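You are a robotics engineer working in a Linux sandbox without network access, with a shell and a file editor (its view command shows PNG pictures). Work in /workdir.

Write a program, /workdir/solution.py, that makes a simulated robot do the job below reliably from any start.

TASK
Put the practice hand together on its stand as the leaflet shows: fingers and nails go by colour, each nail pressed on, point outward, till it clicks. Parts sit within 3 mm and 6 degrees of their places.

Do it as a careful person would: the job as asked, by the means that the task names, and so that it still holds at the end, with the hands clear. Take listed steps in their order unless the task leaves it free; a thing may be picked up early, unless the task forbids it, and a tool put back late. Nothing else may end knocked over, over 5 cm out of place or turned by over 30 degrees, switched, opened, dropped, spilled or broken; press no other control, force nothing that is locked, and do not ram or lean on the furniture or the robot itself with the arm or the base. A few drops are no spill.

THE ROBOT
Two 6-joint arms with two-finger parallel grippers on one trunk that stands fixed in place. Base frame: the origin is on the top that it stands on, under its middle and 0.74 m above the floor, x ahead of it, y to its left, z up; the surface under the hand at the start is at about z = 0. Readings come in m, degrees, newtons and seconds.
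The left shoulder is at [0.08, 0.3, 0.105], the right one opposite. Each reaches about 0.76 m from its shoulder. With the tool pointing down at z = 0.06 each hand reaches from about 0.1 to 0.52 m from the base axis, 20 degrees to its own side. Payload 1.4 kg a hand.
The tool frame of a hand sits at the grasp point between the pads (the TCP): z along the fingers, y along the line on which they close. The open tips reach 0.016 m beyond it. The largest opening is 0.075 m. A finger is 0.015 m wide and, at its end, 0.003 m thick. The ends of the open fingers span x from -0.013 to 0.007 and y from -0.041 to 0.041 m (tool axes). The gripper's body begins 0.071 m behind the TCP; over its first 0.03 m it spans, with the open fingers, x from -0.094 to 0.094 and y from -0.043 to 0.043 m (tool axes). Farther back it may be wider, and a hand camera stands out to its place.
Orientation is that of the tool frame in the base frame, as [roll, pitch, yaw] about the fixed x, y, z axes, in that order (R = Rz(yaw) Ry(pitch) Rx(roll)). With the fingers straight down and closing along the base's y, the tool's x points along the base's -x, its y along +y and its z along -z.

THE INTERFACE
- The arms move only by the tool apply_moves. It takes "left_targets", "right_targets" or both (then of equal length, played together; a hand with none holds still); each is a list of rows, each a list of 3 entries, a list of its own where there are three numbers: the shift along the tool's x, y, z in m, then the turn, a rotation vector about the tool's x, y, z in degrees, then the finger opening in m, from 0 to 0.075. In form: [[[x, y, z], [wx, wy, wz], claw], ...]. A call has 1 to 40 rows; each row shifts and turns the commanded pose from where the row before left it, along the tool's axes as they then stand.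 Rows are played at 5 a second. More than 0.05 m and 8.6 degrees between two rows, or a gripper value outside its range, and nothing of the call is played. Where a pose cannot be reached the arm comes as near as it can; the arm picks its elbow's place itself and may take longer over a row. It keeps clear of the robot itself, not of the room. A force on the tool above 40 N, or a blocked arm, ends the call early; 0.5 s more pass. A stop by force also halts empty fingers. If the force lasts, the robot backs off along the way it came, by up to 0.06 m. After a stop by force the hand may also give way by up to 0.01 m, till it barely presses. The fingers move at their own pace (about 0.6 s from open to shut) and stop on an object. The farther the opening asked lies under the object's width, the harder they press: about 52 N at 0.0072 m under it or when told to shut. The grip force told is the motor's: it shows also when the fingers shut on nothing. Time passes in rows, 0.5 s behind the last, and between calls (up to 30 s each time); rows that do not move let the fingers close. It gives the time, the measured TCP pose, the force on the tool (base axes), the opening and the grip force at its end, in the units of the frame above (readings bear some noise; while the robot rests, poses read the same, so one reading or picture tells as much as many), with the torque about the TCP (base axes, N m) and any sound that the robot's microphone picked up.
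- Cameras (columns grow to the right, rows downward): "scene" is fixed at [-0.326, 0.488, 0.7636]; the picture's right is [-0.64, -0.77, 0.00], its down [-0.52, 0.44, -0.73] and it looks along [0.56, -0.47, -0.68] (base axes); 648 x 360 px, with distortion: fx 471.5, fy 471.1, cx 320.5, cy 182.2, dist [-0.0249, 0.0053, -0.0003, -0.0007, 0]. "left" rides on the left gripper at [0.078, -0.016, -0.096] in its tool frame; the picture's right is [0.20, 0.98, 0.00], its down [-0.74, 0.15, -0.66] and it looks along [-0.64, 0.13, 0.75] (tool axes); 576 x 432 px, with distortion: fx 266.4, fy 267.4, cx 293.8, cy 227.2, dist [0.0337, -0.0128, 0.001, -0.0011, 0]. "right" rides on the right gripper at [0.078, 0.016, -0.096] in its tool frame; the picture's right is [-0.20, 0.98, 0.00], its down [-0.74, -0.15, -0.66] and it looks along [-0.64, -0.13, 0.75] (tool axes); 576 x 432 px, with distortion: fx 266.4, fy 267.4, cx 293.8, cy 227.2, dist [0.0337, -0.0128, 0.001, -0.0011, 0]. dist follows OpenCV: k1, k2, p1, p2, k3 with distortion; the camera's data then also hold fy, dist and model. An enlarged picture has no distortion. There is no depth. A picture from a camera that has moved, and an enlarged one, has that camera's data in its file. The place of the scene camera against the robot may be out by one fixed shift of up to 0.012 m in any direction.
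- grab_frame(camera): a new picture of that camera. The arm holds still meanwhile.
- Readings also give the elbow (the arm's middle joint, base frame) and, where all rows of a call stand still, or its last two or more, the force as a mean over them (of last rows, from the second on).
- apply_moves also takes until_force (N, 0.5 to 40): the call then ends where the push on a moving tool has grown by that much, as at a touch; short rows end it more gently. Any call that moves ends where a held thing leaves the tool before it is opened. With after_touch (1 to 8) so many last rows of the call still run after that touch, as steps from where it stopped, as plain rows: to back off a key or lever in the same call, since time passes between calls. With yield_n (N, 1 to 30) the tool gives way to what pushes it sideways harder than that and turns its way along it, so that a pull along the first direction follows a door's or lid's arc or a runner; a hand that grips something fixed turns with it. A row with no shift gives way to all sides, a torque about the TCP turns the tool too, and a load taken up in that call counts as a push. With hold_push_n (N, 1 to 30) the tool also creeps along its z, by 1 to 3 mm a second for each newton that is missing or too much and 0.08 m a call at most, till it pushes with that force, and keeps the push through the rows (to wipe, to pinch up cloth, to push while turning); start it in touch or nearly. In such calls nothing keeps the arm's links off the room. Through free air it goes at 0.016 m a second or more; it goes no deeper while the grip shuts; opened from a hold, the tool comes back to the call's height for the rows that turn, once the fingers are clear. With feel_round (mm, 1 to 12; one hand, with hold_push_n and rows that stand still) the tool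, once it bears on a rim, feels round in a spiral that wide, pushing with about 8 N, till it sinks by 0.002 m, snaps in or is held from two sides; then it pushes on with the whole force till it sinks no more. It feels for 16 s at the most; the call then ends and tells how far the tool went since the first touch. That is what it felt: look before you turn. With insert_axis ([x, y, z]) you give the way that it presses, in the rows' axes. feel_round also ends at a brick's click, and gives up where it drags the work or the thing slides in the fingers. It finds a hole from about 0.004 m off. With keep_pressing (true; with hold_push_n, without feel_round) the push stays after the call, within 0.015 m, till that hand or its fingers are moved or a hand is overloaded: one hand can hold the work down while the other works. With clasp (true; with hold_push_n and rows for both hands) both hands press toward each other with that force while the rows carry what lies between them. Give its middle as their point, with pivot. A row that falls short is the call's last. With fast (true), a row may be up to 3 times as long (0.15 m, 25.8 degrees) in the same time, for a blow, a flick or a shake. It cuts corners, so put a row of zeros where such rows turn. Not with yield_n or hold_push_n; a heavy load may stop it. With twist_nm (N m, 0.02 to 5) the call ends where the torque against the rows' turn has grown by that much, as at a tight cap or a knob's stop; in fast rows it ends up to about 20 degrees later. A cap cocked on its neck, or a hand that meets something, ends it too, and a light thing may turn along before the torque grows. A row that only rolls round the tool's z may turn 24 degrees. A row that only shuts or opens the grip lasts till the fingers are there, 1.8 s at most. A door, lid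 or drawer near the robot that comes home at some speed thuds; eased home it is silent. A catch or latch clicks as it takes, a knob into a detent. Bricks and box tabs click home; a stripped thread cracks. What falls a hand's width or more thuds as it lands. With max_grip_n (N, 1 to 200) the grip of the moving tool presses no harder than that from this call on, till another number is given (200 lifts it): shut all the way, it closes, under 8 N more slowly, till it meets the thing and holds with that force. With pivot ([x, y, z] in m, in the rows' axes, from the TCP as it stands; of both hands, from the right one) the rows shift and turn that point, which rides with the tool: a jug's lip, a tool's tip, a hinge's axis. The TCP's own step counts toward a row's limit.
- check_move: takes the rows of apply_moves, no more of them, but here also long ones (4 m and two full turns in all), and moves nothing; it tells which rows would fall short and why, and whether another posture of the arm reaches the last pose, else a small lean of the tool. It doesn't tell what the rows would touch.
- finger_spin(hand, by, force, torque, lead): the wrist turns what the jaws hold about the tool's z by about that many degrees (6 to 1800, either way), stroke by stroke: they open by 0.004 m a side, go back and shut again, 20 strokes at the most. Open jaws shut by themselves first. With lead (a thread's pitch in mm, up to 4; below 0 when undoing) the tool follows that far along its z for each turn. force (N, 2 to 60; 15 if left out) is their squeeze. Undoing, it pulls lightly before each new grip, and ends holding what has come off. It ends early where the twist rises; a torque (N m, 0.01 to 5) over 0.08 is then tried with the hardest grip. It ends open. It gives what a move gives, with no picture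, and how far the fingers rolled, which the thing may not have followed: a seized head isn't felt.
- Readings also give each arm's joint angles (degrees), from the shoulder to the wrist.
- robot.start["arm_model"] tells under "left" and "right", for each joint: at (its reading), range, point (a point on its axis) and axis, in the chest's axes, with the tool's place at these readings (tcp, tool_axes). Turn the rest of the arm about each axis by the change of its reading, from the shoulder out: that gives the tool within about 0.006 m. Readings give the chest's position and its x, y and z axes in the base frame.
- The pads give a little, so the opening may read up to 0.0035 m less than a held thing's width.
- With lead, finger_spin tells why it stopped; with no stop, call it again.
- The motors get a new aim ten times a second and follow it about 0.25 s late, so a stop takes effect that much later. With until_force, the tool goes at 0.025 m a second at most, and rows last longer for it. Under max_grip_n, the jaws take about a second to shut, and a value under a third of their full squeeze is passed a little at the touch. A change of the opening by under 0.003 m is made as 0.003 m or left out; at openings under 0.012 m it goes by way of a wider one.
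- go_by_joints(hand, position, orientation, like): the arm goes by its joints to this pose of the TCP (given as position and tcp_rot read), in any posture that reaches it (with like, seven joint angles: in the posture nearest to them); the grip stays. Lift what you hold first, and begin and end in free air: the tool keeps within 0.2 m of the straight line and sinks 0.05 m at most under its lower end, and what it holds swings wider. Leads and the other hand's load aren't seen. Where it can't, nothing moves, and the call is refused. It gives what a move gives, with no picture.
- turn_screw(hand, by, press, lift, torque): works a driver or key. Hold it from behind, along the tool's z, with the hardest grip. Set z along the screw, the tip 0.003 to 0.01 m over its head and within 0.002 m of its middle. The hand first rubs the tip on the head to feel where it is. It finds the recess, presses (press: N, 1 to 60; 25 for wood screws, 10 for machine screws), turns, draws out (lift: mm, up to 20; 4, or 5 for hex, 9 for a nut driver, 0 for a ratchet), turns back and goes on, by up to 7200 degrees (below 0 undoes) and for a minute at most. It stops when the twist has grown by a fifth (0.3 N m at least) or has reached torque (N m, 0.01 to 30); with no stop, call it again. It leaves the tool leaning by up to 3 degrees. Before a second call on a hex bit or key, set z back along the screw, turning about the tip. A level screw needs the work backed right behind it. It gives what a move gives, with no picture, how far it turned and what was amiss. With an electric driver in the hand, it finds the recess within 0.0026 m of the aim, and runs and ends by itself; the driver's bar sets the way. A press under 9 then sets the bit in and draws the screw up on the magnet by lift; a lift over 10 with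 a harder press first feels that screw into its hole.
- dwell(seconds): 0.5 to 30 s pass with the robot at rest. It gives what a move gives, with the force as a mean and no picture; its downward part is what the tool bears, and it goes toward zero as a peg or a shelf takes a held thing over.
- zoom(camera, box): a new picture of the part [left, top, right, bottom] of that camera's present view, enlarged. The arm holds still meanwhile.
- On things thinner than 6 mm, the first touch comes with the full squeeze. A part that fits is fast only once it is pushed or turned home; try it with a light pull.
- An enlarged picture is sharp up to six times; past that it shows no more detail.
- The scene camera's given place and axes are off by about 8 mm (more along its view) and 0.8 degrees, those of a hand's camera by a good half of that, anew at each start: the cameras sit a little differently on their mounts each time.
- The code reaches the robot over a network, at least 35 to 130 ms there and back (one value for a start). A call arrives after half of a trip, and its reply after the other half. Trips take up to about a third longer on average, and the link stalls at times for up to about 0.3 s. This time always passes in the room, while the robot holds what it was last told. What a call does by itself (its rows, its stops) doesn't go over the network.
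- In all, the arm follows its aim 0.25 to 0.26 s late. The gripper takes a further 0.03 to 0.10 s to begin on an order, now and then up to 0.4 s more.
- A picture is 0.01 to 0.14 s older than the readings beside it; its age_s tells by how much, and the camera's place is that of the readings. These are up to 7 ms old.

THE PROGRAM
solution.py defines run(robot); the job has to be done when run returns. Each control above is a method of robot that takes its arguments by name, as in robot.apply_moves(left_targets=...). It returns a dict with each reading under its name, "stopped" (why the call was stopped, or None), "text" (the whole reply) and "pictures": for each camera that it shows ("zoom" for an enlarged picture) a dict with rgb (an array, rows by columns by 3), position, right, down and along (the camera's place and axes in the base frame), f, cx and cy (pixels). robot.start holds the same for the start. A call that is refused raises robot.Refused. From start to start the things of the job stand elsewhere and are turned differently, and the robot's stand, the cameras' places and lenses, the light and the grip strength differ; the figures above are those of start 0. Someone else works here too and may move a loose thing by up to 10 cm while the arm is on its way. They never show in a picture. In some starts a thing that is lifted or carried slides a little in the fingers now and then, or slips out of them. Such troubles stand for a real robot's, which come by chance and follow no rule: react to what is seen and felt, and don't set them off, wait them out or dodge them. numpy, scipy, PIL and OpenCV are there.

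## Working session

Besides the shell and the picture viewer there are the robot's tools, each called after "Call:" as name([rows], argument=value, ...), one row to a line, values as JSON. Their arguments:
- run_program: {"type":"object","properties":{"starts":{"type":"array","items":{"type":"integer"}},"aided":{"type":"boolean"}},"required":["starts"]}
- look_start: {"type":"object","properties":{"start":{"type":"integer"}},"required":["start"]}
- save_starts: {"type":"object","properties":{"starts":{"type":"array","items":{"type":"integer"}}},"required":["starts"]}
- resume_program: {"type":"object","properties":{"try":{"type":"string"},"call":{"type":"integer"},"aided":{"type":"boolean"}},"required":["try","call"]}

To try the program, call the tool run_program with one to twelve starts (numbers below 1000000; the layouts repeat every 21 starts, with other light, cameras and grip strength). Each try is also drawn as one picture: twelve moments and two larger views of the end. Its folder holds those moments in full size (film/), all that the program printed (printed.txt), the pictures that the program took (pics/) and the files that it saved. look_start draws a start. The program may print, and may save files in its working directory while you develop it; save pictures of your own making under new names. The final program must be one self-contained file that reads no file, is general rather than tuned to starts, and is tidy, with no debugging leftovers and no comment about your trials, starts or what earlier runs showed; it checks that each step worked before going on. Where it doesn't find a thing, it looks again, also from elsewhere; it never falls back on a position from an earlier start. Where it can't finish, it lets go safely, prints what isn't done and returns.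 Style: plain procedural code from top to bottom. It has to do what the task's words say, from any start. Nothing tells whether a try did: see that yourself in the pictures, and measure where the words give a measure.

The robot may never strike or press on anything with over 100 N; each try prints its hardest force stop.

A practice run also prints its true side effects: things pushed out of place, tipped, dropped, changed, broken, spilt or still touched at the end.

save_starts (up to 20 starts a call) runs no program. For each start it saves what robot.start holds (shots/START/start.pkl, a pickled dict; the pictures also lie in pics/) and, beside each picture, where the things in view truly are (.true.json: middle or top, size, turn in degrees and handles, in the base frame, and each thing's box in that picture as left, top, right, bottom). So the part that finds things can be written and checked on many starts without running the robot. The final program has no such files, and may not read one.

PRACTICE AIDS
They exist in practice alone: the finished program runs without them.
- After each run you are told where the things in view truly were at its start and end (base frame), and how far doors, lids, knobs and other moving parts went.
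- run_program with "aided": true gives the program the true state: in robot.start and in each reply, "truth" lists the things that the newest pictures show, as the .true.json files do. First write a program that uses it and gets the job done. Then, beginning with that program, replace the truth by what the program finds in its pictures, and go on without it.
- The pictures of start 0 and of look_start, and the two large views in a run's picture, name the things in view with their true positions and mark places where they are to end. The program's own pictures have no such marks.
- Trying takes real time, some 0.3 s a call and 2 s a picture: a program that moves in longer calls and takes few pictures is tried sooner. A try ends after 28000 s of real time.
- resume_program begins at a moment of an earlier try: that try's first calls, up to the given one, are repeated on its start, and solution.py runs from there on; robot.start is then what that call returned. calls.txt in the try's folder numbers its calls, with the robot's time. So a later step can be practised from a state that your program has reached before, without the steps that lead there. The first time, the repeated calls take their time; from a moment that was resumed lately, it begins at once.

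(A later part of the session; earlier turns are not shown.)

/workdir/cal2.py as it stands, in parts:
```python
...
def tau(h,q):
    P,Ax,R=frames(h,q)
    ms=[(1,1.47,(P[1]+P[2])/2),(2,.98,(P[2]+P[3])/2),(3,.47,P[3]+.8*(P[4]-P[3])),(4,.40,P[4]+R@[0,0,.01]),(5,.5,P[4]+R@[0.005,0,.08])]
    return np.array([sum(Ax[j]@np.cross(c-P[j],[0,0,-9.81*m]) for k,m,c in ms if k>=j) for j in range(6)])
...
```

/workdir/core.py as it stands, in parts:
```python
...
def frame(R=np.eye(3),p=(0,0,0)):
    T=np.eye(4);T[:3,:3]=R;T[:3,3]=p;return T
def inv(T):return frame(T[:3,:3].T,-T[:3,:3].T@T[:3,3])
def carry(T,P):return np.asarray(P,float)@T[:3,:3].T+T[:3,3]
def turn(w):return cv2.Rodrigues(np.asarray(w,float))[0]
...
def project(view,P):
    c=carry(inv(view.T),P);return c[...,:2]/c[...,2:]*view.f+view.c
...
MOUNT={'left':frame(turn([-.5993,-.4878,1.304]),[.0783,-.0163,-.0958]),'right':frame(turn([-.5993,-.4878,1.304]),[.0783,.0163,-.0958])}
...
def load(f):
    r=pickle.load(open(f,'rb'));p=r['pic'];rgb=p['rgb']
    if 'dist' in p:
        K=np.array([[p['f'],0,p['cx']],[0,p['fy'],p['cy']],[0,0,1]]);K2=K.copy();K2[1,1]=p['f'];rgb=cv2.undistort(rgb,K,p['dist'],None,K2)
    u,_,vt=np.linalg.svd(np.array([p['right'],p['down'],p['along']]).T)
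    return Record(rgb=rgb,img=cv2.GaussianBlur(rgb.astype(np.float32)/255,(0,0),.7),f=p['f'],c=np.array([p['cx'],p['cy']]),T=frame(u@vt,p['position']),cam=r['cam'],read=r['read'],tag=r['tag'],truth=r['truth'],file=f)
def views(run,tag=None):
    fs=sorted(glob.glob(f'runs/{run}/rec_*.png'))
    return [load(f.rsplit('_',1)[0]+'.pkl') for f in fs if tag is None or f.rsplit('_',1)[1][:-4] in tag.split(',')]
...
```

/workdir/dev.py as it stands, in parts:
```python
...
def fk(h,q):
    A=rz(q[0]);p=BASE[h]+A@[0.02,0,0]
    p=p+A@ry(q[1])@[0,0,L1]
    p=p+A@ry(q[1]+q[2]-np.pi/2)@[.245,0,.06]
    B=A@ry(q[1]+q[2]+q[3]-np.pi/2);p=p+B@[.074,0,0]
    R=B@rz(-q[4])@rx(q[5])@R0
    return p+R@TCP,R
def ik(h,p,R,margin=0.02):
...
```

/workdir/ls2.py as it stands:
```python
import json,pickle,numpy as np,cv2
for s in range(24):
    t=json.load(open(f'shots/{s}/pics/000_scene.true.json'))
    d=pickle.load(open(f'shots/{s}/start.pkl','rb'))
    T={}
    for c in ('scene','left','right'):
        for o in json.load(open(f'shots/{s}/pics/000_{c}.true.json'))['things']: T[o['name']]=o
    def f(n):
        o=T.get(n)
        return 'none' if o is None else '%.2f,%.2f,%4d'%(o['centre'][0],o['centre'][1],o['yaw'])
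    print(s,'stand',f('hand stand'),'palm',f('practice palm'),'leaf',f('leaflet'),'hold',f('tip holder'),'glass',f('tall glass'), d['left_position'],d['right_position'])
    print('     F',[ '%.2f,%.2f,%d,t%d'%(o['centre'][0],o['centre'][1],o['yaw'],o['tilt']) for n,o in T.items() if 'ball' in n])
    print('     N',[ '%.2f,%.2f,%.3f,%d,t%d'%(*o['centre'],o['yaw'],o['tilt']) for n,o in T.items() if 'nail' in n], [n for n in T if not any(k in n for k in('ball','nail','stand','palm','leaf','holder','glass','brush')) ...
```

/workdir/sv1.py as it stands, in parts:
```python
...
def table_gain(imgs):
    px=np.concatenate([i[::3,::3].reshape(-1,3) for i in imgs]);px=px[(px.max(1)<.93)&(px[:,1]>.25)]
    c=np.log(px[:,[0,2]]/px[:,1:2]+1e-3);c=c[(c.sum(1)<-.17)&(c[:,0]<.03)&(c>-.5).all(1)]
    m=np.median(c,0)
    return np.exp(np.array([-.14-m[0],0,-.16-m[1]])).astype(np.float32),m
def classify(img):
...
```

View /workdir/start0/pics/000_scene.png

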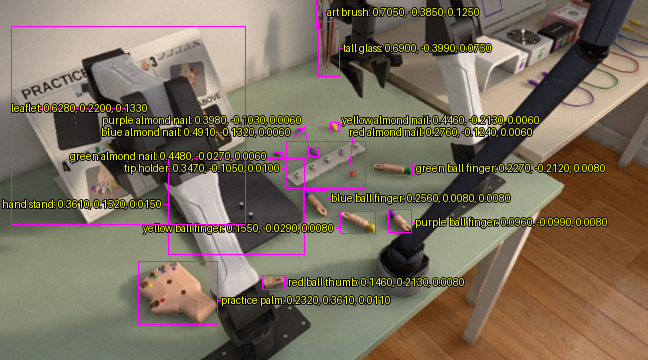

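```bash
cd /workdir && ls runs/006_start0 runs/005_start0 runs/007_start0 runs/008_start0 | head -120; cat mont.py; cat shots/0/pics/000_scene.true.json | head -c 3500; python3 ls2.py | head -70
```

```text
runs/005_start0:
calls.txt
film
film.png
pics
printed.txt
solution.py

runs/006_start0:
calls.txt
film
film.png
pics
printed.txt
rec_001.pkl
rec_001_red.png
rec_002.pkl
rec_002_red.png
rec_003.pkl
rec_003_red.png
rec_004.pkl
rec_004_red.png
rec_005.pkl
rec_005_red.png
rec_006.pkl
rec_006_red.png
rec_007.pkl
rec_007_red.png
rec_008.pkl
rec_008_red.png
rec_009.pkl
rec_009_red.png
rec_010.pkl
rec_010_green.png
rec_011.pkl
rec_011_green.png
rec_012.pkl
rec_012_green.png
rec_013.pkl
rec_013_green.png
rec_014.pkl
rec_014_green.png
rec_015.pkl
rec_015_green.png
rec_016.pkl
rec_016_green.png
rec_017.pkl
rec_017_green.png
rec_018.pkl
rec_018_green.png
rec_019.pkl
rec_019_palm.png
rec_020.pkl
rec_020_palm.png
rec_021.pkl
rec_021_palm.png
rec_022.pkl
rec_022_palm.png
rec_023.pkl
rec_023_palm.png
rec_024.pkl
rec_024_palm.png
rec_025.pkl
rec_025_palm.png
solution.py

runs/007_start0:
calls.txt
film
film.png
pics
printed.txt
rec_001.pkl
rec_001_grip.png
rec_002.pkl
rec_002_grip.png
rec_003.pkl
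rec_003_grips.png
rec_004.pkl
rec_004_grip.png
rec_005.pkl
rec_005_grip.png
rec_006.pkl
rec_006_grips.png
rec_007.pkl
rec_007_grip.png
rec_008.pkl
rec_008_grip.png
rec_009.pkl
rec_009_grips.png
rec_010.pkl
rec_010_grip.png
rec_011.pkl
rec_011_grip.png
rec_012.pkl
rec_012_grips.png
rec_013.pkl
rec_013_grip.png
rec_014.pkl
rec_014_grip.png
rec_015.pkl
rec_015_grips.png
rec_016.pkl
rec_016_own.png
rec_017.pkl
rec_017_own.png
rec_018.pkl
rec_018_own.png
rec_019.pkl
rec_019_own.png
rec_020.pkl
rec_020_own.png
rec_021.pkl
rec_021_own.png
rec_022.pkl
rec_022_own.png
rec_023.pkl
rec_023_own.png
solution.py

import sys,cv2,numpy as np,glob
def mont(fs,out,cols=3,w=None):
    ims=[cv2.imread(f) if isinstance(f,str) else f for f in fs]
    W=w or max(i.shape[1] for i in ims); H=int(W*max(i.shape[0]/i.shape[1] for i in ims))+1
    cells=[]
    for f,i in zip(fs,ims):
        i=cv2.resize(i,(W,int(i.shape[0]*W/i.shape[1])),interpolation=cv2.INTER_AREA if W<i.shape[1] else cv2.INTER_CUBIC)
        o=np.zeros((H,W,3),np.uint8);o[:i.shape[0]]=i
        if isinstance(f,str):cv2.putText(o,f.split('/')[-1][:-4],(4,14),0,.45,(255,255,255),1)
        cells.append(o)
    while len(cells)%cols:cells.append(cells[0]*0)
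    cv2.imwrite(out,np.vstack([np.hstack(cells[i:i+cols]) for i in range(0,len(cells),cols)]))
if __name__=='__main__':
    mont(sys.argv[4:],sys.argv[1],int(sys.argv[2]),int(sys.argv[3]) or None)
{"time_s": 0.0, "things": [{"name": "hand stand", "centre": [0.361, 0.152, 0.015], "size": [0.215, 0.253, 0.029], "yaw": -92.0, "tilt": 0, "foot_top_z": [0.0, 0.029], "box": [168, 158, 304, 254]}, {"name": "practice palm", "centre": [0.232, 0.361, 0.011], "size": [0.103, 0.151, 0.021], "yaw": -76.0, "tilt": 0, "foot_top_z": [0.0, 0.021], "box": [138, 261, 217, 324]}, {"name": "red ball thumb", "centre": [0.146, 0.213, 0.008], "size": [0.019, 0.063, 0.016], "yaw": 160.0, "tilt": 0, "foot_top_z": [0.0, 0.016], "box": [262, 275, 284, 289]}, {"name": "yellow ball finger", "centre": [0.155, -0.029, 0.008], "size": [0.017, 0.083, 0.016], "yaw": -75.0, "tilt": 0, "foot_top_z": [0.0, 0.016], "box": [340, 211, 375, 233]}, {"name": "green ball finger", "centre": [0.227, -0.212, 0.008], "size": [0.018, 0.092, 0.016], "yaw": -52.0, "tilt": 0, "foot_top_z": [0.0, 0.016], "box": [373, 163, 412, 175]}, {"name": "blue ball finger", "centre": [0.256, 0.008, 0.008], "size": [0.017, 0.085, 0.016], "yaw": 85.0, "tilt": 0, "foot_top_z": [0.0, 0.016], "box": [303, 190, 327, 217]}, {"name": "purple ball finger", "centre": [0.096, -0.099, 0.008], "size": [0.016, 0.069, 0.016], "yaw": 86.0, "tilt": 0, "foot_top_z": [0.0, 0.016], "box": [388, 209, 411, 232]}, {"name": "red almond nail", "centre": [0.276, -0.124, 0.006], "size": [0.016, 0.028, 0.012], "yaw": -138.0, "tilt": 24, "foot_top_z": [-0.006, 0.017], "box": [349, 171, 355, 177]}, {"name": "yellow almond nail", "centre": [0.446, -0.213, 0.006], "size": [0.016, 0.028, 0.012], "yaw": 86.0, "tilt": 24, "foot_top_z": [-0.006, 0.017], "box": [330, 122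, 338, 131]}, {"name": "green almond nail", "centre": [0.448, -0.027, 0.006], "size": [0.016, 0.028, 0.012], "yaw": -69.0, "tilt": 24, "foot_top_z": [-0.006, 0.017], "box": [273, 152, 282, 157]}, {"name": "blue almond nail", "centre": [0.491, -0.132, 0.006], "size": [0.016, 0.028, 0.012], "yaw": -138.0, "tilt": 24, "foot_top_z": [-0.006, 0.017], "box": [297, 128, 302, 133]}, {"name": "purple almond nail", "centre": [0.398, -0.103, 0.006], "size": [0.016, 0.028, 0.012], "yaw": 114.0, "tilt": 24, "foot_top_z": [-0.006, 0.017], "box": [308, 147, 318, 156]}, {"name": "tip holder", "centre": [0.347, -0.105, 0.01], "size": [0.22, 0.044, 0.02], "yaw": 90.0, "tilt": 0, "foot_top_z": [0.0, 0.02], "box": [286, 141, 365, 188]}, {"name": "leaflet", "centre": [0.628, 0.22, 0.133], "size": [0.42, 0.193, 0.265], "yaw": -86.0, "tilt": 0, "foot_top_z": [0.0, 0.265], "box": [11, 26, 245, 224]}, {"name": "tall glass", "centre": [0.69, -0.399, 0.075], "size": [0.064, 0.062, 0.15], "yaw": -90.0, "tilt": 0, "foot_top_z": [0.0, 0.15], "box": [318, 21, 339, 76]}, {"name": "art brush", "centre": [0.705, -0.385, 0.125], "size": [0.225, 0.009, 0.01], "yaw": 5.0, "tilt": 95, "foot_top_z": [0.013, 0.236], "box": [316, -2, 323, 29]}]}0 stand 0.36,0.15, -92 palm 0.23,0.36, -76 leaf 0.63,0.22, -86 hold 0.35,-0.10,  90 glass 0.69,-0.40, -90 [0.3982, 0.2959, 0.1162] [0.3974, -0.2956, 0.1205]
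     F ['0.15,0.21,160,t0', '0.15,-0.03,-75,t0', '0.23,-0.21,-52,t0', '0.26,0.01,85,t0', '0.10,-0.10,86,t0']
     N ['0.28,-0.12,0.006,-138,t24', '0.45,-0.21,0.006,86,t24', '0.45,-0.03,0.006,-69,t24', '0.49,-0.13,0.006,-138,t24', '0.40,-0.10,0.006,114,t24'] [] {(0.016, 0.028, 0.012), (0.103, 0.151, 0.021)}
1 stand 0.51,-0.07,   9 palm 0.71,0.08,  -6 leaf 0.58,-0.34, 175 hold 0.24,-0.05,   0 glass none [0.3936, 0.2964, 0.1157] [0.3882, -0.221, 0.1205]
     F ['0.04,0.12,-101,t0', '0.30,0.12,8,t0', '0.09,-0.01,-22,t0', '0.35,0.15,15,t0', '0.23,0.09,3,t0']
     N ['0.34,0.01,0.006,-155,t24', '0.18,0.03,0.006,51,t24', '0.38,0.07,0.006,52,t170', '0.28,-0.24,0.006,4,t24', '0.20,-0.15,0.006,79,t24'] [] {(0.016, 0.028, 0.012), (0.103, 0.151, 0.021)}
2 stand 0.49,-0.02,  -3 palm 0.74,-0.13,  49 leaf 0.45,-0.35,-178 hold 0.25,-0.07,  -4 glass none [0.3975, 0.2958, 0.1159] [0.3877, -0.2203, 0.121]
     F ['0.19,0.06,-98,t0', '0.30,0.07,108,t0', '0.14,0.16,3,t0', '0.41,0.20,62,t0', '0.21,0.20,159,t0']
     N ['0.29,0.00,0.006,-93,t24', '0.12,0.13,0.009,-98,t41', '0.35,-0.07,0.020,-4,t0', '0.29,-0.08,0.011,-167,t42', '0.24,-0.01,0.006,-154,t24'] [] {(0.016, 0.028, 0.012), (0.103, 0.151, 0.021)}
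3 stand 0.34,-0.09,  91 palm 0.13,0.13,  -6 leaf 0.61,0.00, -89 hold 0.35,-0.35,  90 glass none [0.3974, 0.2956, 0.1141] [0.3974, -0.2962, 0.1206]
     F ['0.33,-0.53,134,t0', '0.26,-0.27,26,t0', '0.16,-0.53,-19,t0', '0.17,-0.26,102,t0', '0.24,-0.43,14,t0']
     N ['0.47,-0.32,0.006,30,t24', '0.46,-0.37,0.006,-22,t24', '0.49,-0.26,0.006,7,t24', '0.29,-0.45,0.006,51,t24'] [] {(0.016, 0.028, 0.012), (0.103, 0.151, 0.021)}
4 stand 0.51,0.01,   4 palm 0.75,0.10,-128 leaf 0.55,-0.26,-176 hold 0.24,-0.05,   0 glass -0.05,-0.39, 180 [0.3955, 0.2956, 0.1239] [0.3801, -0.4094, 0.129]
     F ['0.16,-0.10,89,t0', '0.28,0.05,-6,t0', '0.08,0.16,78,t0', '0.35,0.07,9,t0', '0.20,0.05,-91,t0']
     N ['0.28,-0.05,0.012,-36,t0', '0.09,0.08,0.006,5,t24', '0.33,-0.10,0.006,92,t24', '0.23,-0.14,0.006,173,t24', '0.14,0.03,0.006,14,t24'] [] {(0.016, 0.028, 0.012), (0.103, 0.151, 0.021)}
5 stand 0.29,0.15, -94 palm 0.33,0.40, -25 leaf 0.56,0.12, -84 hold 0.37,-0.11,  82 glass 0.64,-0.45, -90 [0.3964, 0.2956, 0.1152] [0.3975, -0.2959, 0.1205]
     F ['0.13,-0.06,8,t0', '0.12,-0.00,89,t0', '0.24,-0.36,-67,t0', '0.23,-0.01,104,t0', '0.06,-0.11,59,t0']
     N ['0.31,-0.12,0.006,-9,t24', '0.44,-0.27,0.006,164,t24', '0.24,-0.11,0.006,-126,t24', '0.38,-0.09,0.011,108,t42', '0.16,-0.16,0.006,-148,t24'] [] {(0.016, 0.028, 0.012), (0.103, 0.151, 0.021)}
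6 stand 0.50,-0.06,   1 palm 0.74,-0.00,  46 leaf 0.46,-0.33,-173 hold 0.24,-0.05,   0 glass none [0.3938, 0.2957, 0.1163] [0.3882, -0.2212, 0.1214]
     F ['0.15,-0.21,40,t0', '0.38,0.17,20,t0', '0.16,0.08,-179,t0', '0.36,0.06,3,t0', '0.28,0.13,83,t0']
     N ['0.29,-0.04,0.020,0,t0', '0.09,0.00,0.006,163,t24', '0.32,-0.12,0.006,-169,t24', '0.24,-0.04,0.020,0,t0', '0.28,0.06,0.006,119,t24'] [] {(0.016, 0.028, 0.012), (0.103, 0.151, 0.021)}
7 stand 0.48,-0.05,  -1 palm 0.72,-0.03,-162 leaf 0.59,-0.33, 172 hold 0.22,-0.07,  -7 glass none [0.395, 0.2959, 0.1183] [0.3881, -0.2197, 0.1316]
     F ['0.04,0.08,95,t0', '0.29,0.07,0,t0', '0.14,0.18,-53,t0', '0.37,0.14,115,t0', '0.21,0.06,169,t0']
     N ['0.29,0.14,0.006,-117,t170', '0.16,0.01,0.006,57,t24', '0.34,0.04,0.006,-22,t24', '0.24,-0.01,0.006,26,t24', '0.17,-0.04,0.005,-72,t42'] [] {(0.016, 0.028, 0.012), (0.103, 0.151, 0.021)}
8 stand 0.35,0.15,  83 palm 0.22,0.45, 153 leaf 0.63,0.27, -85 hold 0.35,-0.10,  90 glass 0.69,-0.40, -90 [0.3962, 0.2954, 0.1152] [0.3969, -0.2958, 0.1208]
     F ['0.23,-0.12,44,t0', '0.25,-0.05,-72,t0', '0.14,-0.24,21,t0', '0.08,-0.02,10,t0', '0.17,-0.04,-173,t0']
     N ['0.38,-0.06,0.006,-88,t24', '0.45,-0.12,0.006,-83,t24', '0.34,-0.01,0.020,90,t0', '0.32,-0.16,0.006,-103,t0', '0.52,-0.09,0.006,-152,t24'] [] {(0.016, 0.028, 0.012), (0.103, 0.151, 0.021)}
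9 stand 0.38,0.20,  40 palm 0.53,0.36, -67 leaf 0.62,-0.00,-133 hold 0.21,-0.00,  45 glass 0.24,-0.45,-135 [0.3967, 0.2959, 0.1273] [0.3055, -0.2962, 0.1256]
     F ['0.08,-0.12,-158,t0', '0.16,0.12,44,t0', '-0.03,0.12,-40,t0', '0.19,0.17,42,t0', '0.14,0.04,50,t0']
     N ['0.22,0.06,0.006,-174,t24', '0.31,-0.04,0.006,12,t24', '0.35,-0.08,0.006,20,t24'] [] {(0.016, 0.028, 0.012), (0.103, 0.151, 0.021)}
10 stand 0.37,0.13, -84 palm 0.34,0.38, -68 leaf 0.65,0.17, -90 hold 0.35,-0.15,  90 glass 0.69,-0.45, -90 [0.3975, 0.2958, 0.1154] [0.3977, -0.2959, 0.1202]
     F ['0.36,-0.35,87,t0', '0.22,-0.11,92,t0', '0.03,-0.12,86,t0', '0.20,-0.04,73,t0', '0.26,-0.20,-53,t0']
     N ['0.27,-0.06,0.006,-5,t24', '0.20,-0.32,0.006,170,t24', '0.44,-0.09,0.006,3,t24', '0.40,-0.11,0.006,-177,t24', '0.34,-0.20,0.020,90,t0'] [] {(0.016, 0.028, 0.012), (0.103, 0.151, 0.021)}
11 stand 0.34,0.13,  96 palm 0.21,0.36, -43 leaf 0.66,0.13, -92 hold 0.34,-0.16,  85 glass 0.69,-0.45, -90 [0.3964, 0.2953, 0.1153] [0.3979, -0.296, 0.1204]
     F ['0.14,0.16,-165,t0', '0.21,-0.11,-85,t0', '0.21,-0.31,154,t0', '0.20,-0.05,-58,t0', '0.25,-0.16,103,t0']
     N ['0.43,-0.07,0.006,-52,t24', '0.35,-0.29,0.006,-170,t24', '0.28,-0.03,0.006,-124,t24', '0.29,-0.16,0.006,162,t170', '0.21,-0.21,0.006,-27,t24'] [] {(0.016, 0.028, 0.012), (0.103, 0.151, 0.021)}
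12 stand 0.25,-0.06,-101 palm 0.30,0.17,-118 leaf 0.61,-0.06, -85 hold 0.37,-0.38, 101 glass none [0.3967, 0.2956, 0.1151] [0.3974, -0.2965, 0.1206]
     F ['0.14,-0.28,-2,t0', '0.23,-0.30,82,t0', '0.32,-0.57,66,t0', '0.05,-0.15,-4,t0', '0.26,-0.36,98,t0']
     N ['0.30,-0.31,0.006,31,t24', '0.23,-0.43,0.006,79,t24', '0.37,-0.23,0.006,144,t24', '0.40,-0.36,0.005,153,t42', '0.38,-0.42,0.020,101,t0'] [] {(0.016, 0.028, 0.012), (0.103, 0.151, 0.021)}
13 stand 0.36,-0.20, 133 palm 0.22,0.02,  67 leaf 0.48,0.04, -46 hold none glass none [0.3047, 0.2977, 0.128] [0.1878, -0.6283, 0.1189]
     F ['0.68,-0.54,129,t0', '0.40,-0.44,111,t0', '0.57,-0.58,-88,t0', '0.27,-0.40,113,t0', '0.46,-0.51,-136,t0']
     N ['0.47,-0.40,0.006,-51,t24', '0.62,-0.53,0.006,-162,t24', '0.54,-0.23,0.006,-8,t24', '0.49,-0.45,0.006,35,t24', '0.55,-0.43,0.006,168,t24'] ['cotton bud pot'] {(0.016, 0.028, 0.012), (0.103, 0.151, 0.021)}
14 stand 0.49,-0.02,   0 palm 0.75,0.09,-125 leaf 0.54,-0.32,-170 hold 0.24,-0.05,   0 glass none [0.3951, 0.2959, 0.117] [0.3879, -0.2209, 0.1207]
     F ['0.30,0.19,-104,t0', '0.28,0.08,-11,t0', '0.10,0.06,-92,t0', '0.47,0.18,4,t0', '0.35,0.06,174,t0']
     N ['0.34,-0.12,0.006,39,t24', '0.23,-0.13,0.006,136,t24', '0.37,-0.04,0.006,23,t170', '0.23,0.05,0.006,-94,t24', '0.17,-0.14,0.006,-123,t24'] [] {(0.016, 0.028, 0.012), (0.103, 0.151, 0.021)}
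15 stand 0.49,-0.04,   5 palm 0.75,0.04, 115 leaf 0.51,-0.33,-174 hold 0.24,-0.05,   0 glass none [0.3964, 0.2957, 0.1147] [0.3876, -0.2198, 0.1205]
     F ['0.23,-0.16,-89,t0', '0.32,0.17,21,t0', '0.20,0.17,75,t0', '0.38,0.16,-13,t0', '0.20,0.03,32,t0']
     N ['0.32,-0.15,0.006,138,t24', '0.26,0.08,0.006,-43,t24', '0.33,-0.01,0.006,-147,t24', '0.25,-0.11,0.006,-116,t24', '0.15,-0.18,0.006,-81,t24'] [] {(0.016, 0.028, 0.012), (0.103, 0.151, 0.021)}
16 stand 0.49,-0.02,   1 palm 0.75,-0.07, -65 leaf 0.52,-0.35,-174 hold 0.24,-0.05,   0 glass none [0.3978, 0.2959, 0.1163] [0.3862, -0.2216, 0.1223]
     F ['0.11,0.14,-121,t0', '0.37,0.19,17,t0', '0.11,0.04,5,t0', '0.34,0.08,-1,t0', '0.21,0.08,113,t0']
     N ['0.32,-0.14,0.006,-23,t24', '0.20,-0.09,0.006,28,t24', '0.42,0.15,0.006,11,t24', '0.25,-0.12,0.006,-18,t24', '0.22,0.15,0.006,-30,t24'] [] {(0.016, 0.028, 0.012), (0.103, 0.151, 0.021)}
17 stand 0.40,-0.20, 134 palm 0.24,-0.00, -39 leaf 0.56,0.06, -44 hold none glass none [0.3057, 0.2961, 0.1245] [0.1879, -0.6278, 0.1185]
     F ['0.53,-0.51,168,t0', '0.31,-0.40,168,t0', '0.48,-0.63,143,t0', '0.36,-0.49,47,t0', '0.44,-0.46,156,t0']
     N ['0.53,-0.33,0.020,135,t0', '0.72,-0.34,0.006,110,t24', '0.48,-0.39,0.006,169,t24', '0.60,-0.22,0.006,-139,t24', '0.56,-0.45,0.006,-130,t24'] ['cotton bud pot'] {(0.016, 0.028, 0.012), (0.103, 0.151, 0.021)}
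18 stand 0.32,-0.09,  89 palm 0.25,0.24, -69 leaf 0.59,-0.05, -85 hold 0.35,-0.35,  90 glass none [0.3969, 0.2957, 0.1151] [0.397, -0.2957, 0.1207]
     F ['0.07,-0.46,-111,t0', '0.26,-0.29,108,t0', '0.23,-0.58,163,t0', '0.15,-0.24,83,t0', '0.24,-0.36,-144,t0']
     N ['0.34,-0.31,0.020,90,t0', '0.28,-0.52,0.006,35,t24', '0.42,-0.26,0.006,153,t24', '0.47,-0.33,0.006,-179,t24', '0.43,-0.43,0.006,-117,t24'] [] {(0.016, 0.028, 0.012), (0.103, 0.151, 0.021)}
19 stand 0.29,0.17,  88 palm 0.30,0.40, 114 leaf 0.60,0.04, -77 hold 0.35,-0.15,  90 glass 0.69,-0.45, -90 [0.3958, 0.296, 0.1101] [0.3987, -0.2961, 0.1211]
     F ['0.14,-0.15,-74,t0', '0.30,-0.01,-71,t0', '0.26,-0.32,0,t0', '0.17,-0.01,72,t0', '0.24,-0.18,124,t0']
     N ['0.27,-0.10,0.006,94,t24', '0.36,-0.32,0.006,8,t24', '0.34,-0.06,0.020,90,t0', '0.42,-0.08,0.006,-7,t24', '0.24,-0.24,0.006,53,t24'] [] {(0.016, 0.028, 0.012), (0.103, 0.151, 0.021)}
20 stand 0.32,-0.01,  90 palm 0.33,0.23,   9 leaf 0.60,-0.04, -91 hold 0.35,-0.27,  90 glass 0.69,-0.55, -90 [0.3967, 0.2957, 0.1174] [0.3953, -0.2963, 0.1231]
     F ['0.43,-0.23,6,t0', '0.13,-0.17,166,t0', '0.21,-0.42,-59,t0', '0.13,-0.04,177,t0', '0.22,-0.27,109,t0']
     N ['0.28,-0.18,0.006,110,t24', '0.21,-0.34,0.006,135,t24', '0.35,-0.14,0.006,-30,t170', '0.24,-0.19,0.006,-75,t24', '0.29,-0.25,0.006,22,t24'] [] {(0.016, 0.028, 0.012), (0.103, 0.151, 0.021)}
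21 stand 0.36,0.15, -92 palm 0.23,0.36, -76 leaf 0.63,0.22, -86 hold 0.35,-0.10,  90 glass 0.69,-0.40, -90 [0.3984, 0.2961, 0.1167] [0.3975, -0.2956, 0.121]
     F ['0.15,0.21,160,t0', '0.15,-0.03,-75,t0', '0.23,-0.21,-52,t0', '0.26,0.01,85,t0', '0.10,-0.10,86,t0']
     N ['0.45,-0.21,0.006,86,t24', '0.49,-0.13,0.006,-138,t24', '0.40,-0.10,0.006,114,t24'] [] {(0.016, 0.028, 0.012), (0.103, 0.151, 0.021)}
22 stand 0.51,-0.07,   9 palm 0.71,0.08,  -6 leaf 0.58,-0.34, 175 hold 0.24,-0.05,   0 glass none [0.3936, 0.2965, 0.1156] [0.3883, -0.2206, 0.1208]
     F ['0.04,0.12,-101,t0', '0.30,0.12,8,t0', '0.09,-0.01,-22,t0', '0.35,0.15,15,t0', '0.23,0.09,3,t0']
     N ['0.34,0.01,0.006,-155,t24', '0.18,0.03,0.006,51,t24', '0.38,0.07,0.006,52,t170', '0.28,-0.24,0.006,4,t24', '0.20,-0.15,0.006,79,t24'] [] {(0.016, 0.028, 0.012), (0.103, 0.151, 0.021)}
23 stand 0.49,-0.02,  -3 palm 0.74,-0.13,  49 leaf 0.45,-0.35,-178 hold 0.25,-0.07,  -4 glass none [0.3977, 0.2961, 0.1159] [0.3876, -0.2202, 0.1211]
```

```bash
cd /workdir && python3 mont.py v/a.png 3 520 runs/006_start0/rec_00[1-9]_red.png && python3 mont.py v/b.png 3 520 runs/006_start0/rec_01[0-8]_green.png && python3 mont.py v/c.png 3 520 runs/006_start0/rec_0*_palm.png; cat runs/006_start0/solution.py
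```

```text
import sys; sys.path.insert(0,'/workdir')
from dev import *
def run(robot):
    d=Dev(robot)
    print(robot.start['truth'] if 0 else type(robot.start['truth']))
    T={k:np.array(v['centre']) for k,v in d.truth.items()}
    h='right'
    for name,k,dist in (('red almond nail',5,.14),('green ball finger',2.5,.15)):
        for yaw,tilt in ((-60,0),(-10,0),(40,0),(90,0),(130,0),(40,-20),(40,20),(-30,20),(100,20)):
            r=d.view(h,T[name],yaw,tilt,dist+.02,up=12)
            if r is None: continue
            q=joints(h,r);p,R=fk(h,q);print(name,yaw,tilt,p-pose(h,r)[0],pose(h,r)[0]-d.cmd[h][0],np.degrees(q))
            d.zoomat(h,T[name],k*.8,name.split()[0])
    d.jmove(h,[.3,-.3,.15],orient(0))
    h='left'
    for yaw,tilt in ((-60,0),(-10,0),(40,0),(90,0),(20,-25),(-60,-25),(90,-25),(20,10)):
        r=d.view(h,T['practice palm'],yaw,tilt,.22,up=20)
        if r is None: continue
        d.zoomat(h,T['practice palm'],2,'palm')
    for yaw,tilt in ((-90,0),(-50,0),(-10,0),(-50,-25),(-110,-25)):
        r=d.view(h,T['hand stand'],yaw,tilt,.27,up=25)
        if r is None: continue
        d.shot(h,None,'stand')
        d.zoomat(h,[.31,.152,.02],3,'pins')
```

View /workdir/v/a.png

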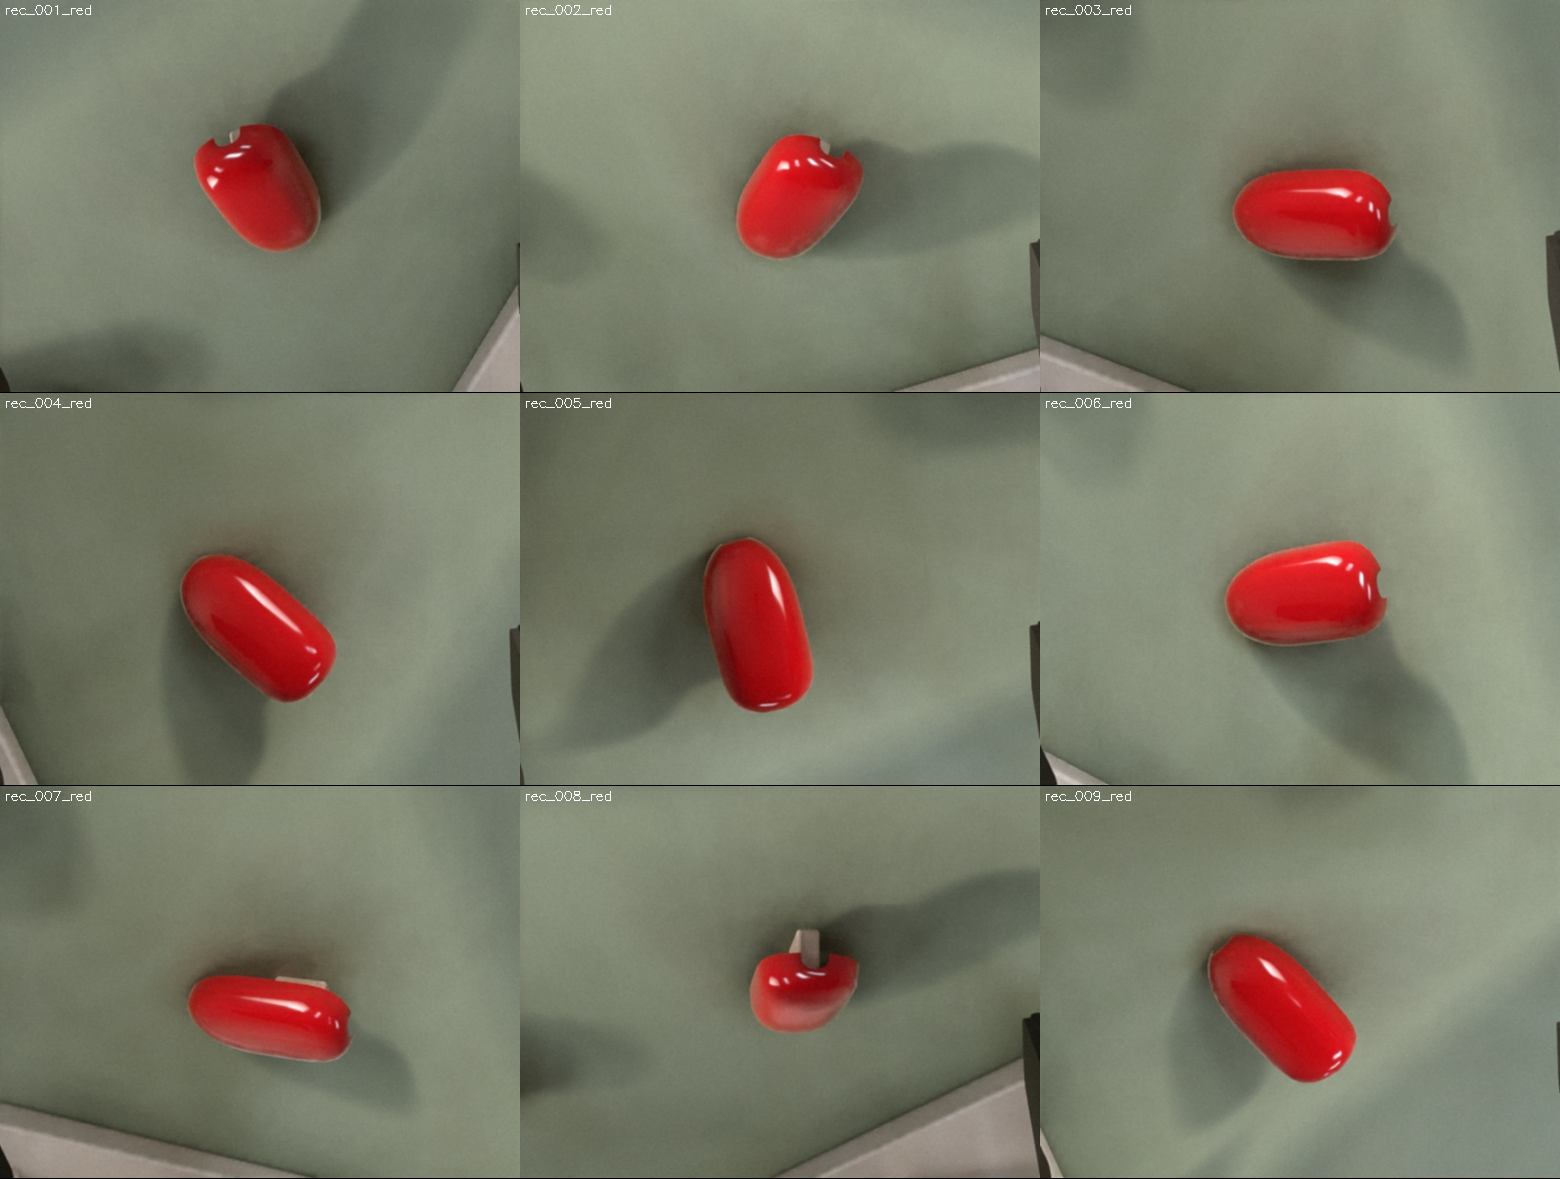

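View /workdir/v/b.png

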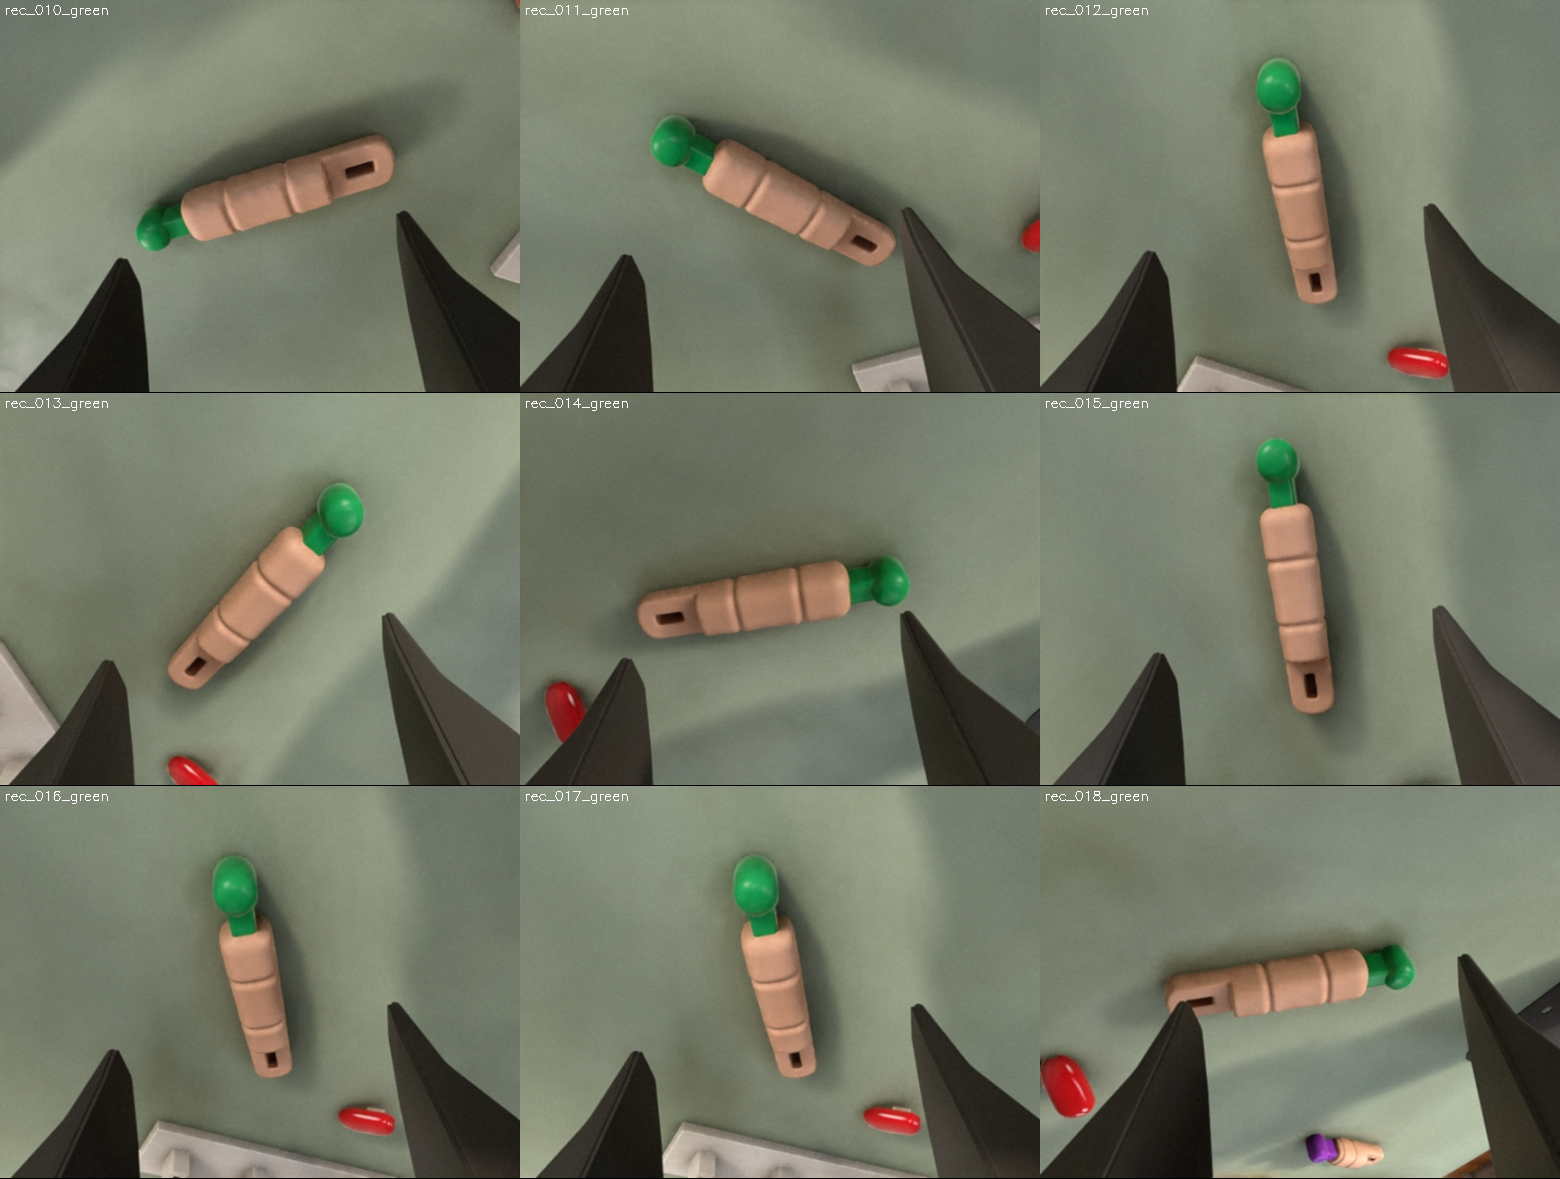

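View /workdir/v/c.png

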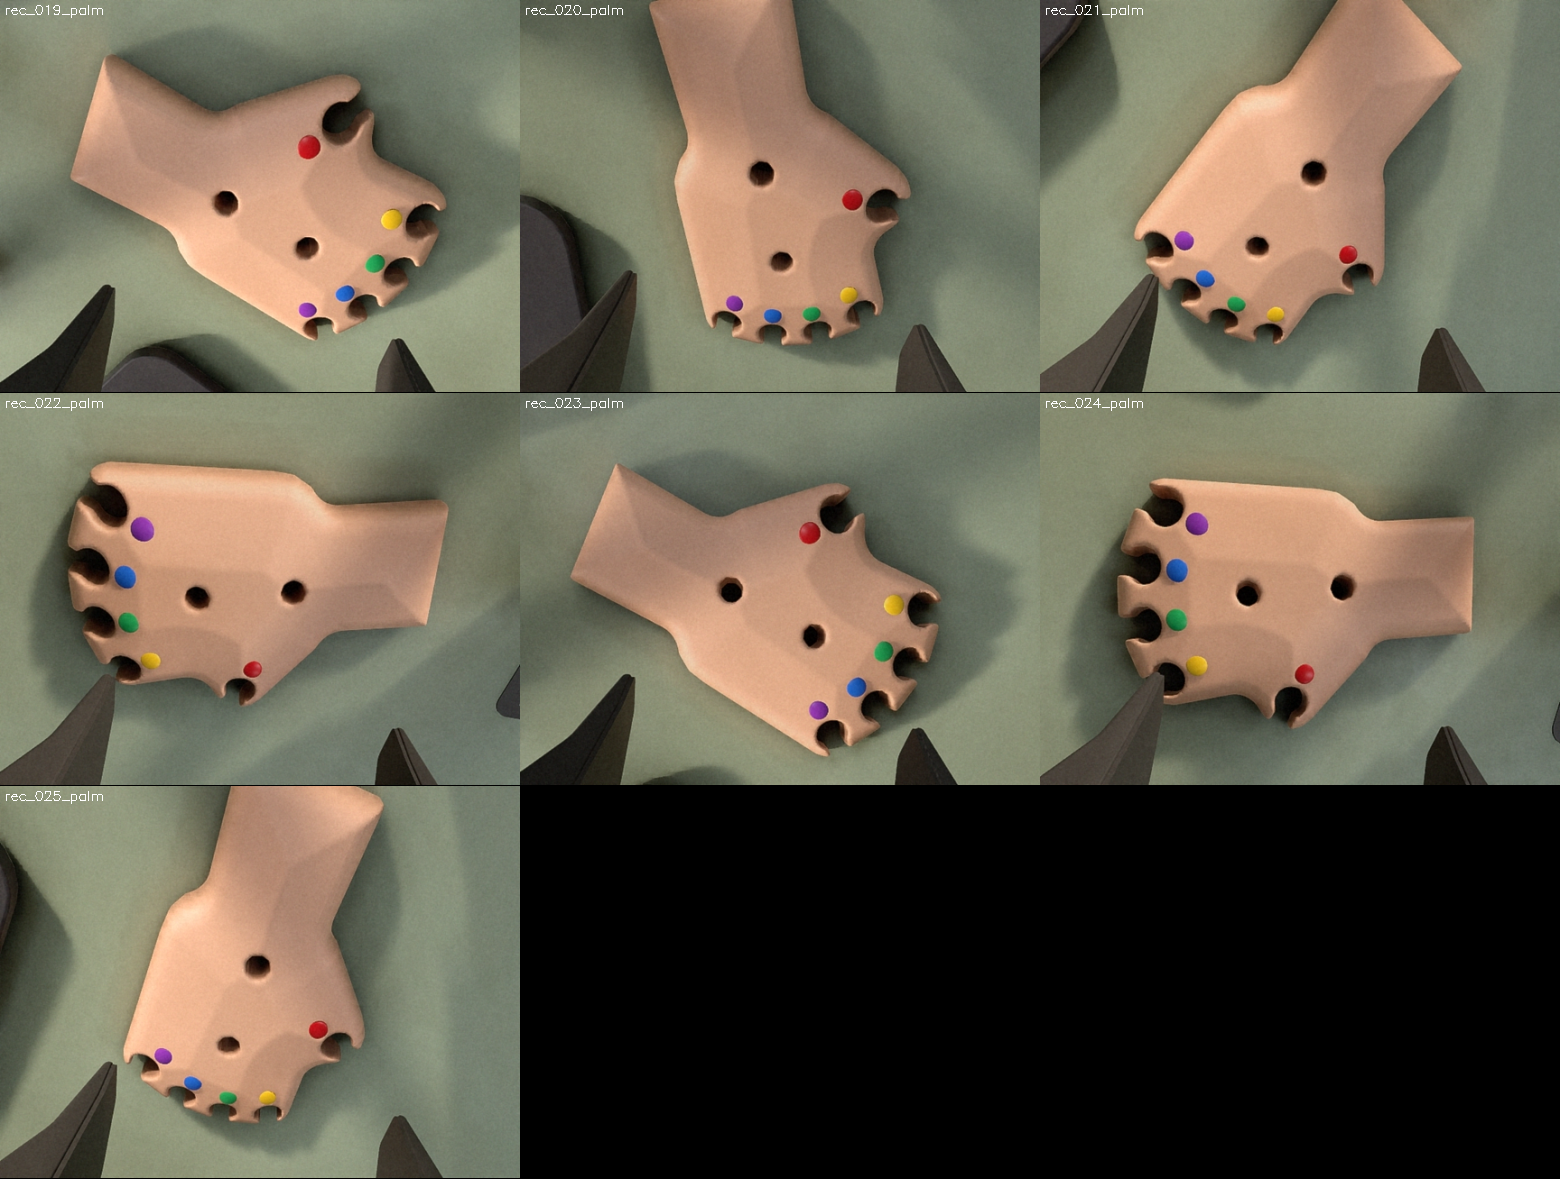

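```bash
cd /workdir && cat > ba1.py <<'EOF'
from core import *
import dev,sv1
from cal2 import tau
mounts=pickle.load(open('v/mounts.pkl','rb'))
K=np.radians([0,.16,.08,.7,.4,0])
for run in sorted(glob.glob('runs/011_start*')):
    VV=views(run[5:],'survey');T=VV[-1].truth
    marks=[]
    for n,o in T.items():
        c=n.split()[0];p=np.array(o['centre'],float)
        if 'nail' in n:marks.append((c,p+[0,0,.002]))
        if 'ball' in n:
            a=np.radians(o['yaw']);d=np.array([-np.sin(a),np.cos(a),0]);marks.append((c,p-d*(o['size'][1]/2-.009)))
    for h in ('left','right'):
        V=[v for v in VV if v.cam==h];m=mounts[run[5:],h];M=frame(MOUNT[h][:3,:3]@turn(m[3:]),MOUNT[h][:3,3]+m[:3])
        gain,_=sv1.table_gain([v.img for v in V])
        for v in V:
            Tt=v.T@inv(MOUNT[h]);v.q=dev.ik(h,Tt[:3,3],Tt[:3,:3],-1);v.tau=tau(h,v.q);cl=sv1.classify(v.img*gain);v.b={}
            for c in sv1.HUE:
                n,lab,st,ce=cv2.connectedComponentsWithStats(cl[c].astype(np.uint8));v.b[c]=ce[1:][(st[1:,4]>15)&(st[1:,4]<3000)]
        def cam(v,x):
            p,R=dev.fk(h,v.q+x[:6]+K*v.tau);v.T=frame(R,p)@M;return v
        x=np.zeros(6)
        for gate in (40,20,10,6):
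            obs=[]
            for v in V:
                cam(v,x)
                for c,p in marks:
                    if carry(inv(v.T),p)[2]<.05 or not len(v.b[c]):continue
                    u=project(v,p);d=np.linalg.norm(v.b[c]-u,axis=1)
                    if d.min()<gate:obs.append((v,p,v.b[c][d.argmin()]))
            if len(obs)<4:break
            s=least_squares(lambda x:np.r_[np.ravel([project(cam(v,x),p)-u for v,p,u in obs]),x/.03],x,loss='soft_l1');x=s.x
        if len(obs)>=4:print(run[9:],h,len(V),len(obs),np.degrees(x).round(1),'sd',np.degrees(np.sqrt(np.diag(np.linalg.inv(s.jac.T@s.jac)))).round(1),np.median(np.abs(s.fun)).round(2))
EOF
python3 ba1.py
```

```text
start0 left 10 53 [ 0.1 -1.5  1.5  0.8 -1.1 -1.3] sd [0.2 0.4 0.6 0.4 0.2 0.2] 1.77
start0 right 10 59 [-0.  -0.2 -0.8  1.2 -0.1  0.3] sd [0.2 0.4 0.4 0.2 0.1 0.2] 1.37
start108 left 9 33 [ 0.7 -5.4  7.8 -2.  -0.6  0. ] sd [0.2 0.5 0.8 0.7 0.2 0.2] 1.37
start108 right 9 29 [ 0.7 -0.2 -1.6  1.7  0.8  1.9] sd [0.3 0.4 0.4 0.2 0.2 0.2] 1.2
start13 left 5 18 [-0.5 -1.9  1.5 -1.2 -1.5  5.3] sd [0.5 0.7 1.1 0.8 0.3 0.5] 0.68
start13 right 7 18 [ 0.8  1.3 -2.   1.6 -0.6  2.9] sd [0.4 0.6 0.8 0.6 0.4 0.4] 0.88
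start2 left 10 57 [ 0.2 -0.4  0.   0.7 -1.4 -1.3] sd [0.2 0.3 0.4 0.2 0.2 0.2] 1.74
start2 right 7 48 [-0.7 -0.2 -0.5  0.7  0.   1.1] sd [0.2 0.4 0.5 0.3 0.2 0.2] 1.63
start20 left 10 55 [-0.1 -2.2  1.6 -1.7 -0.1 -1.9] sd [0.2 0.3 0.4 0.3 0.1 0.2] 0.99
start20 right 9 45 [ 0.6 -2.8  1.5 -2.3 -0.1  4.4] sd [0.2 0.4 0.3 0.2 0.2 0.2] 1.35
start4 left 10 73 [-0.1 -2.5  1.5 -2.2  1.  -2.2] sd [0.1 0.3 0.3 0.2 0.1 0.1] 0.77
start4 right 8 57 [-1.   0.4 -1.   1.7  0.2  3.3] sd [0.2 0.3 0.4 0.2 0.2 0.2] 1.4
start416 left 7 21 [ 0.1 -1.8  2.6 -0.4  0.1 -1.5] sd [0.5 0.9 1.4 1.  0.3 0.5] 1.19
start416 right 8 21 [ 1.1 -1.  -0.2 -1.2  0.3  1.6] sd [0.3 0.4 0.5 0.4 0.3 0.4] 0.64
start9 left 10 68 [-0.3 -2.   1.  -1.  -1.9 -2.9] sd [0.1 0.3 0.3 0.2 0.1 0.1] 1.04
start9 right 10 62 [ 0.7 -1.   0.2 -0.4  2.5 -0.2] sd [0.2 0.3 0.3 0.2 0.1 0.2] 1.26
```

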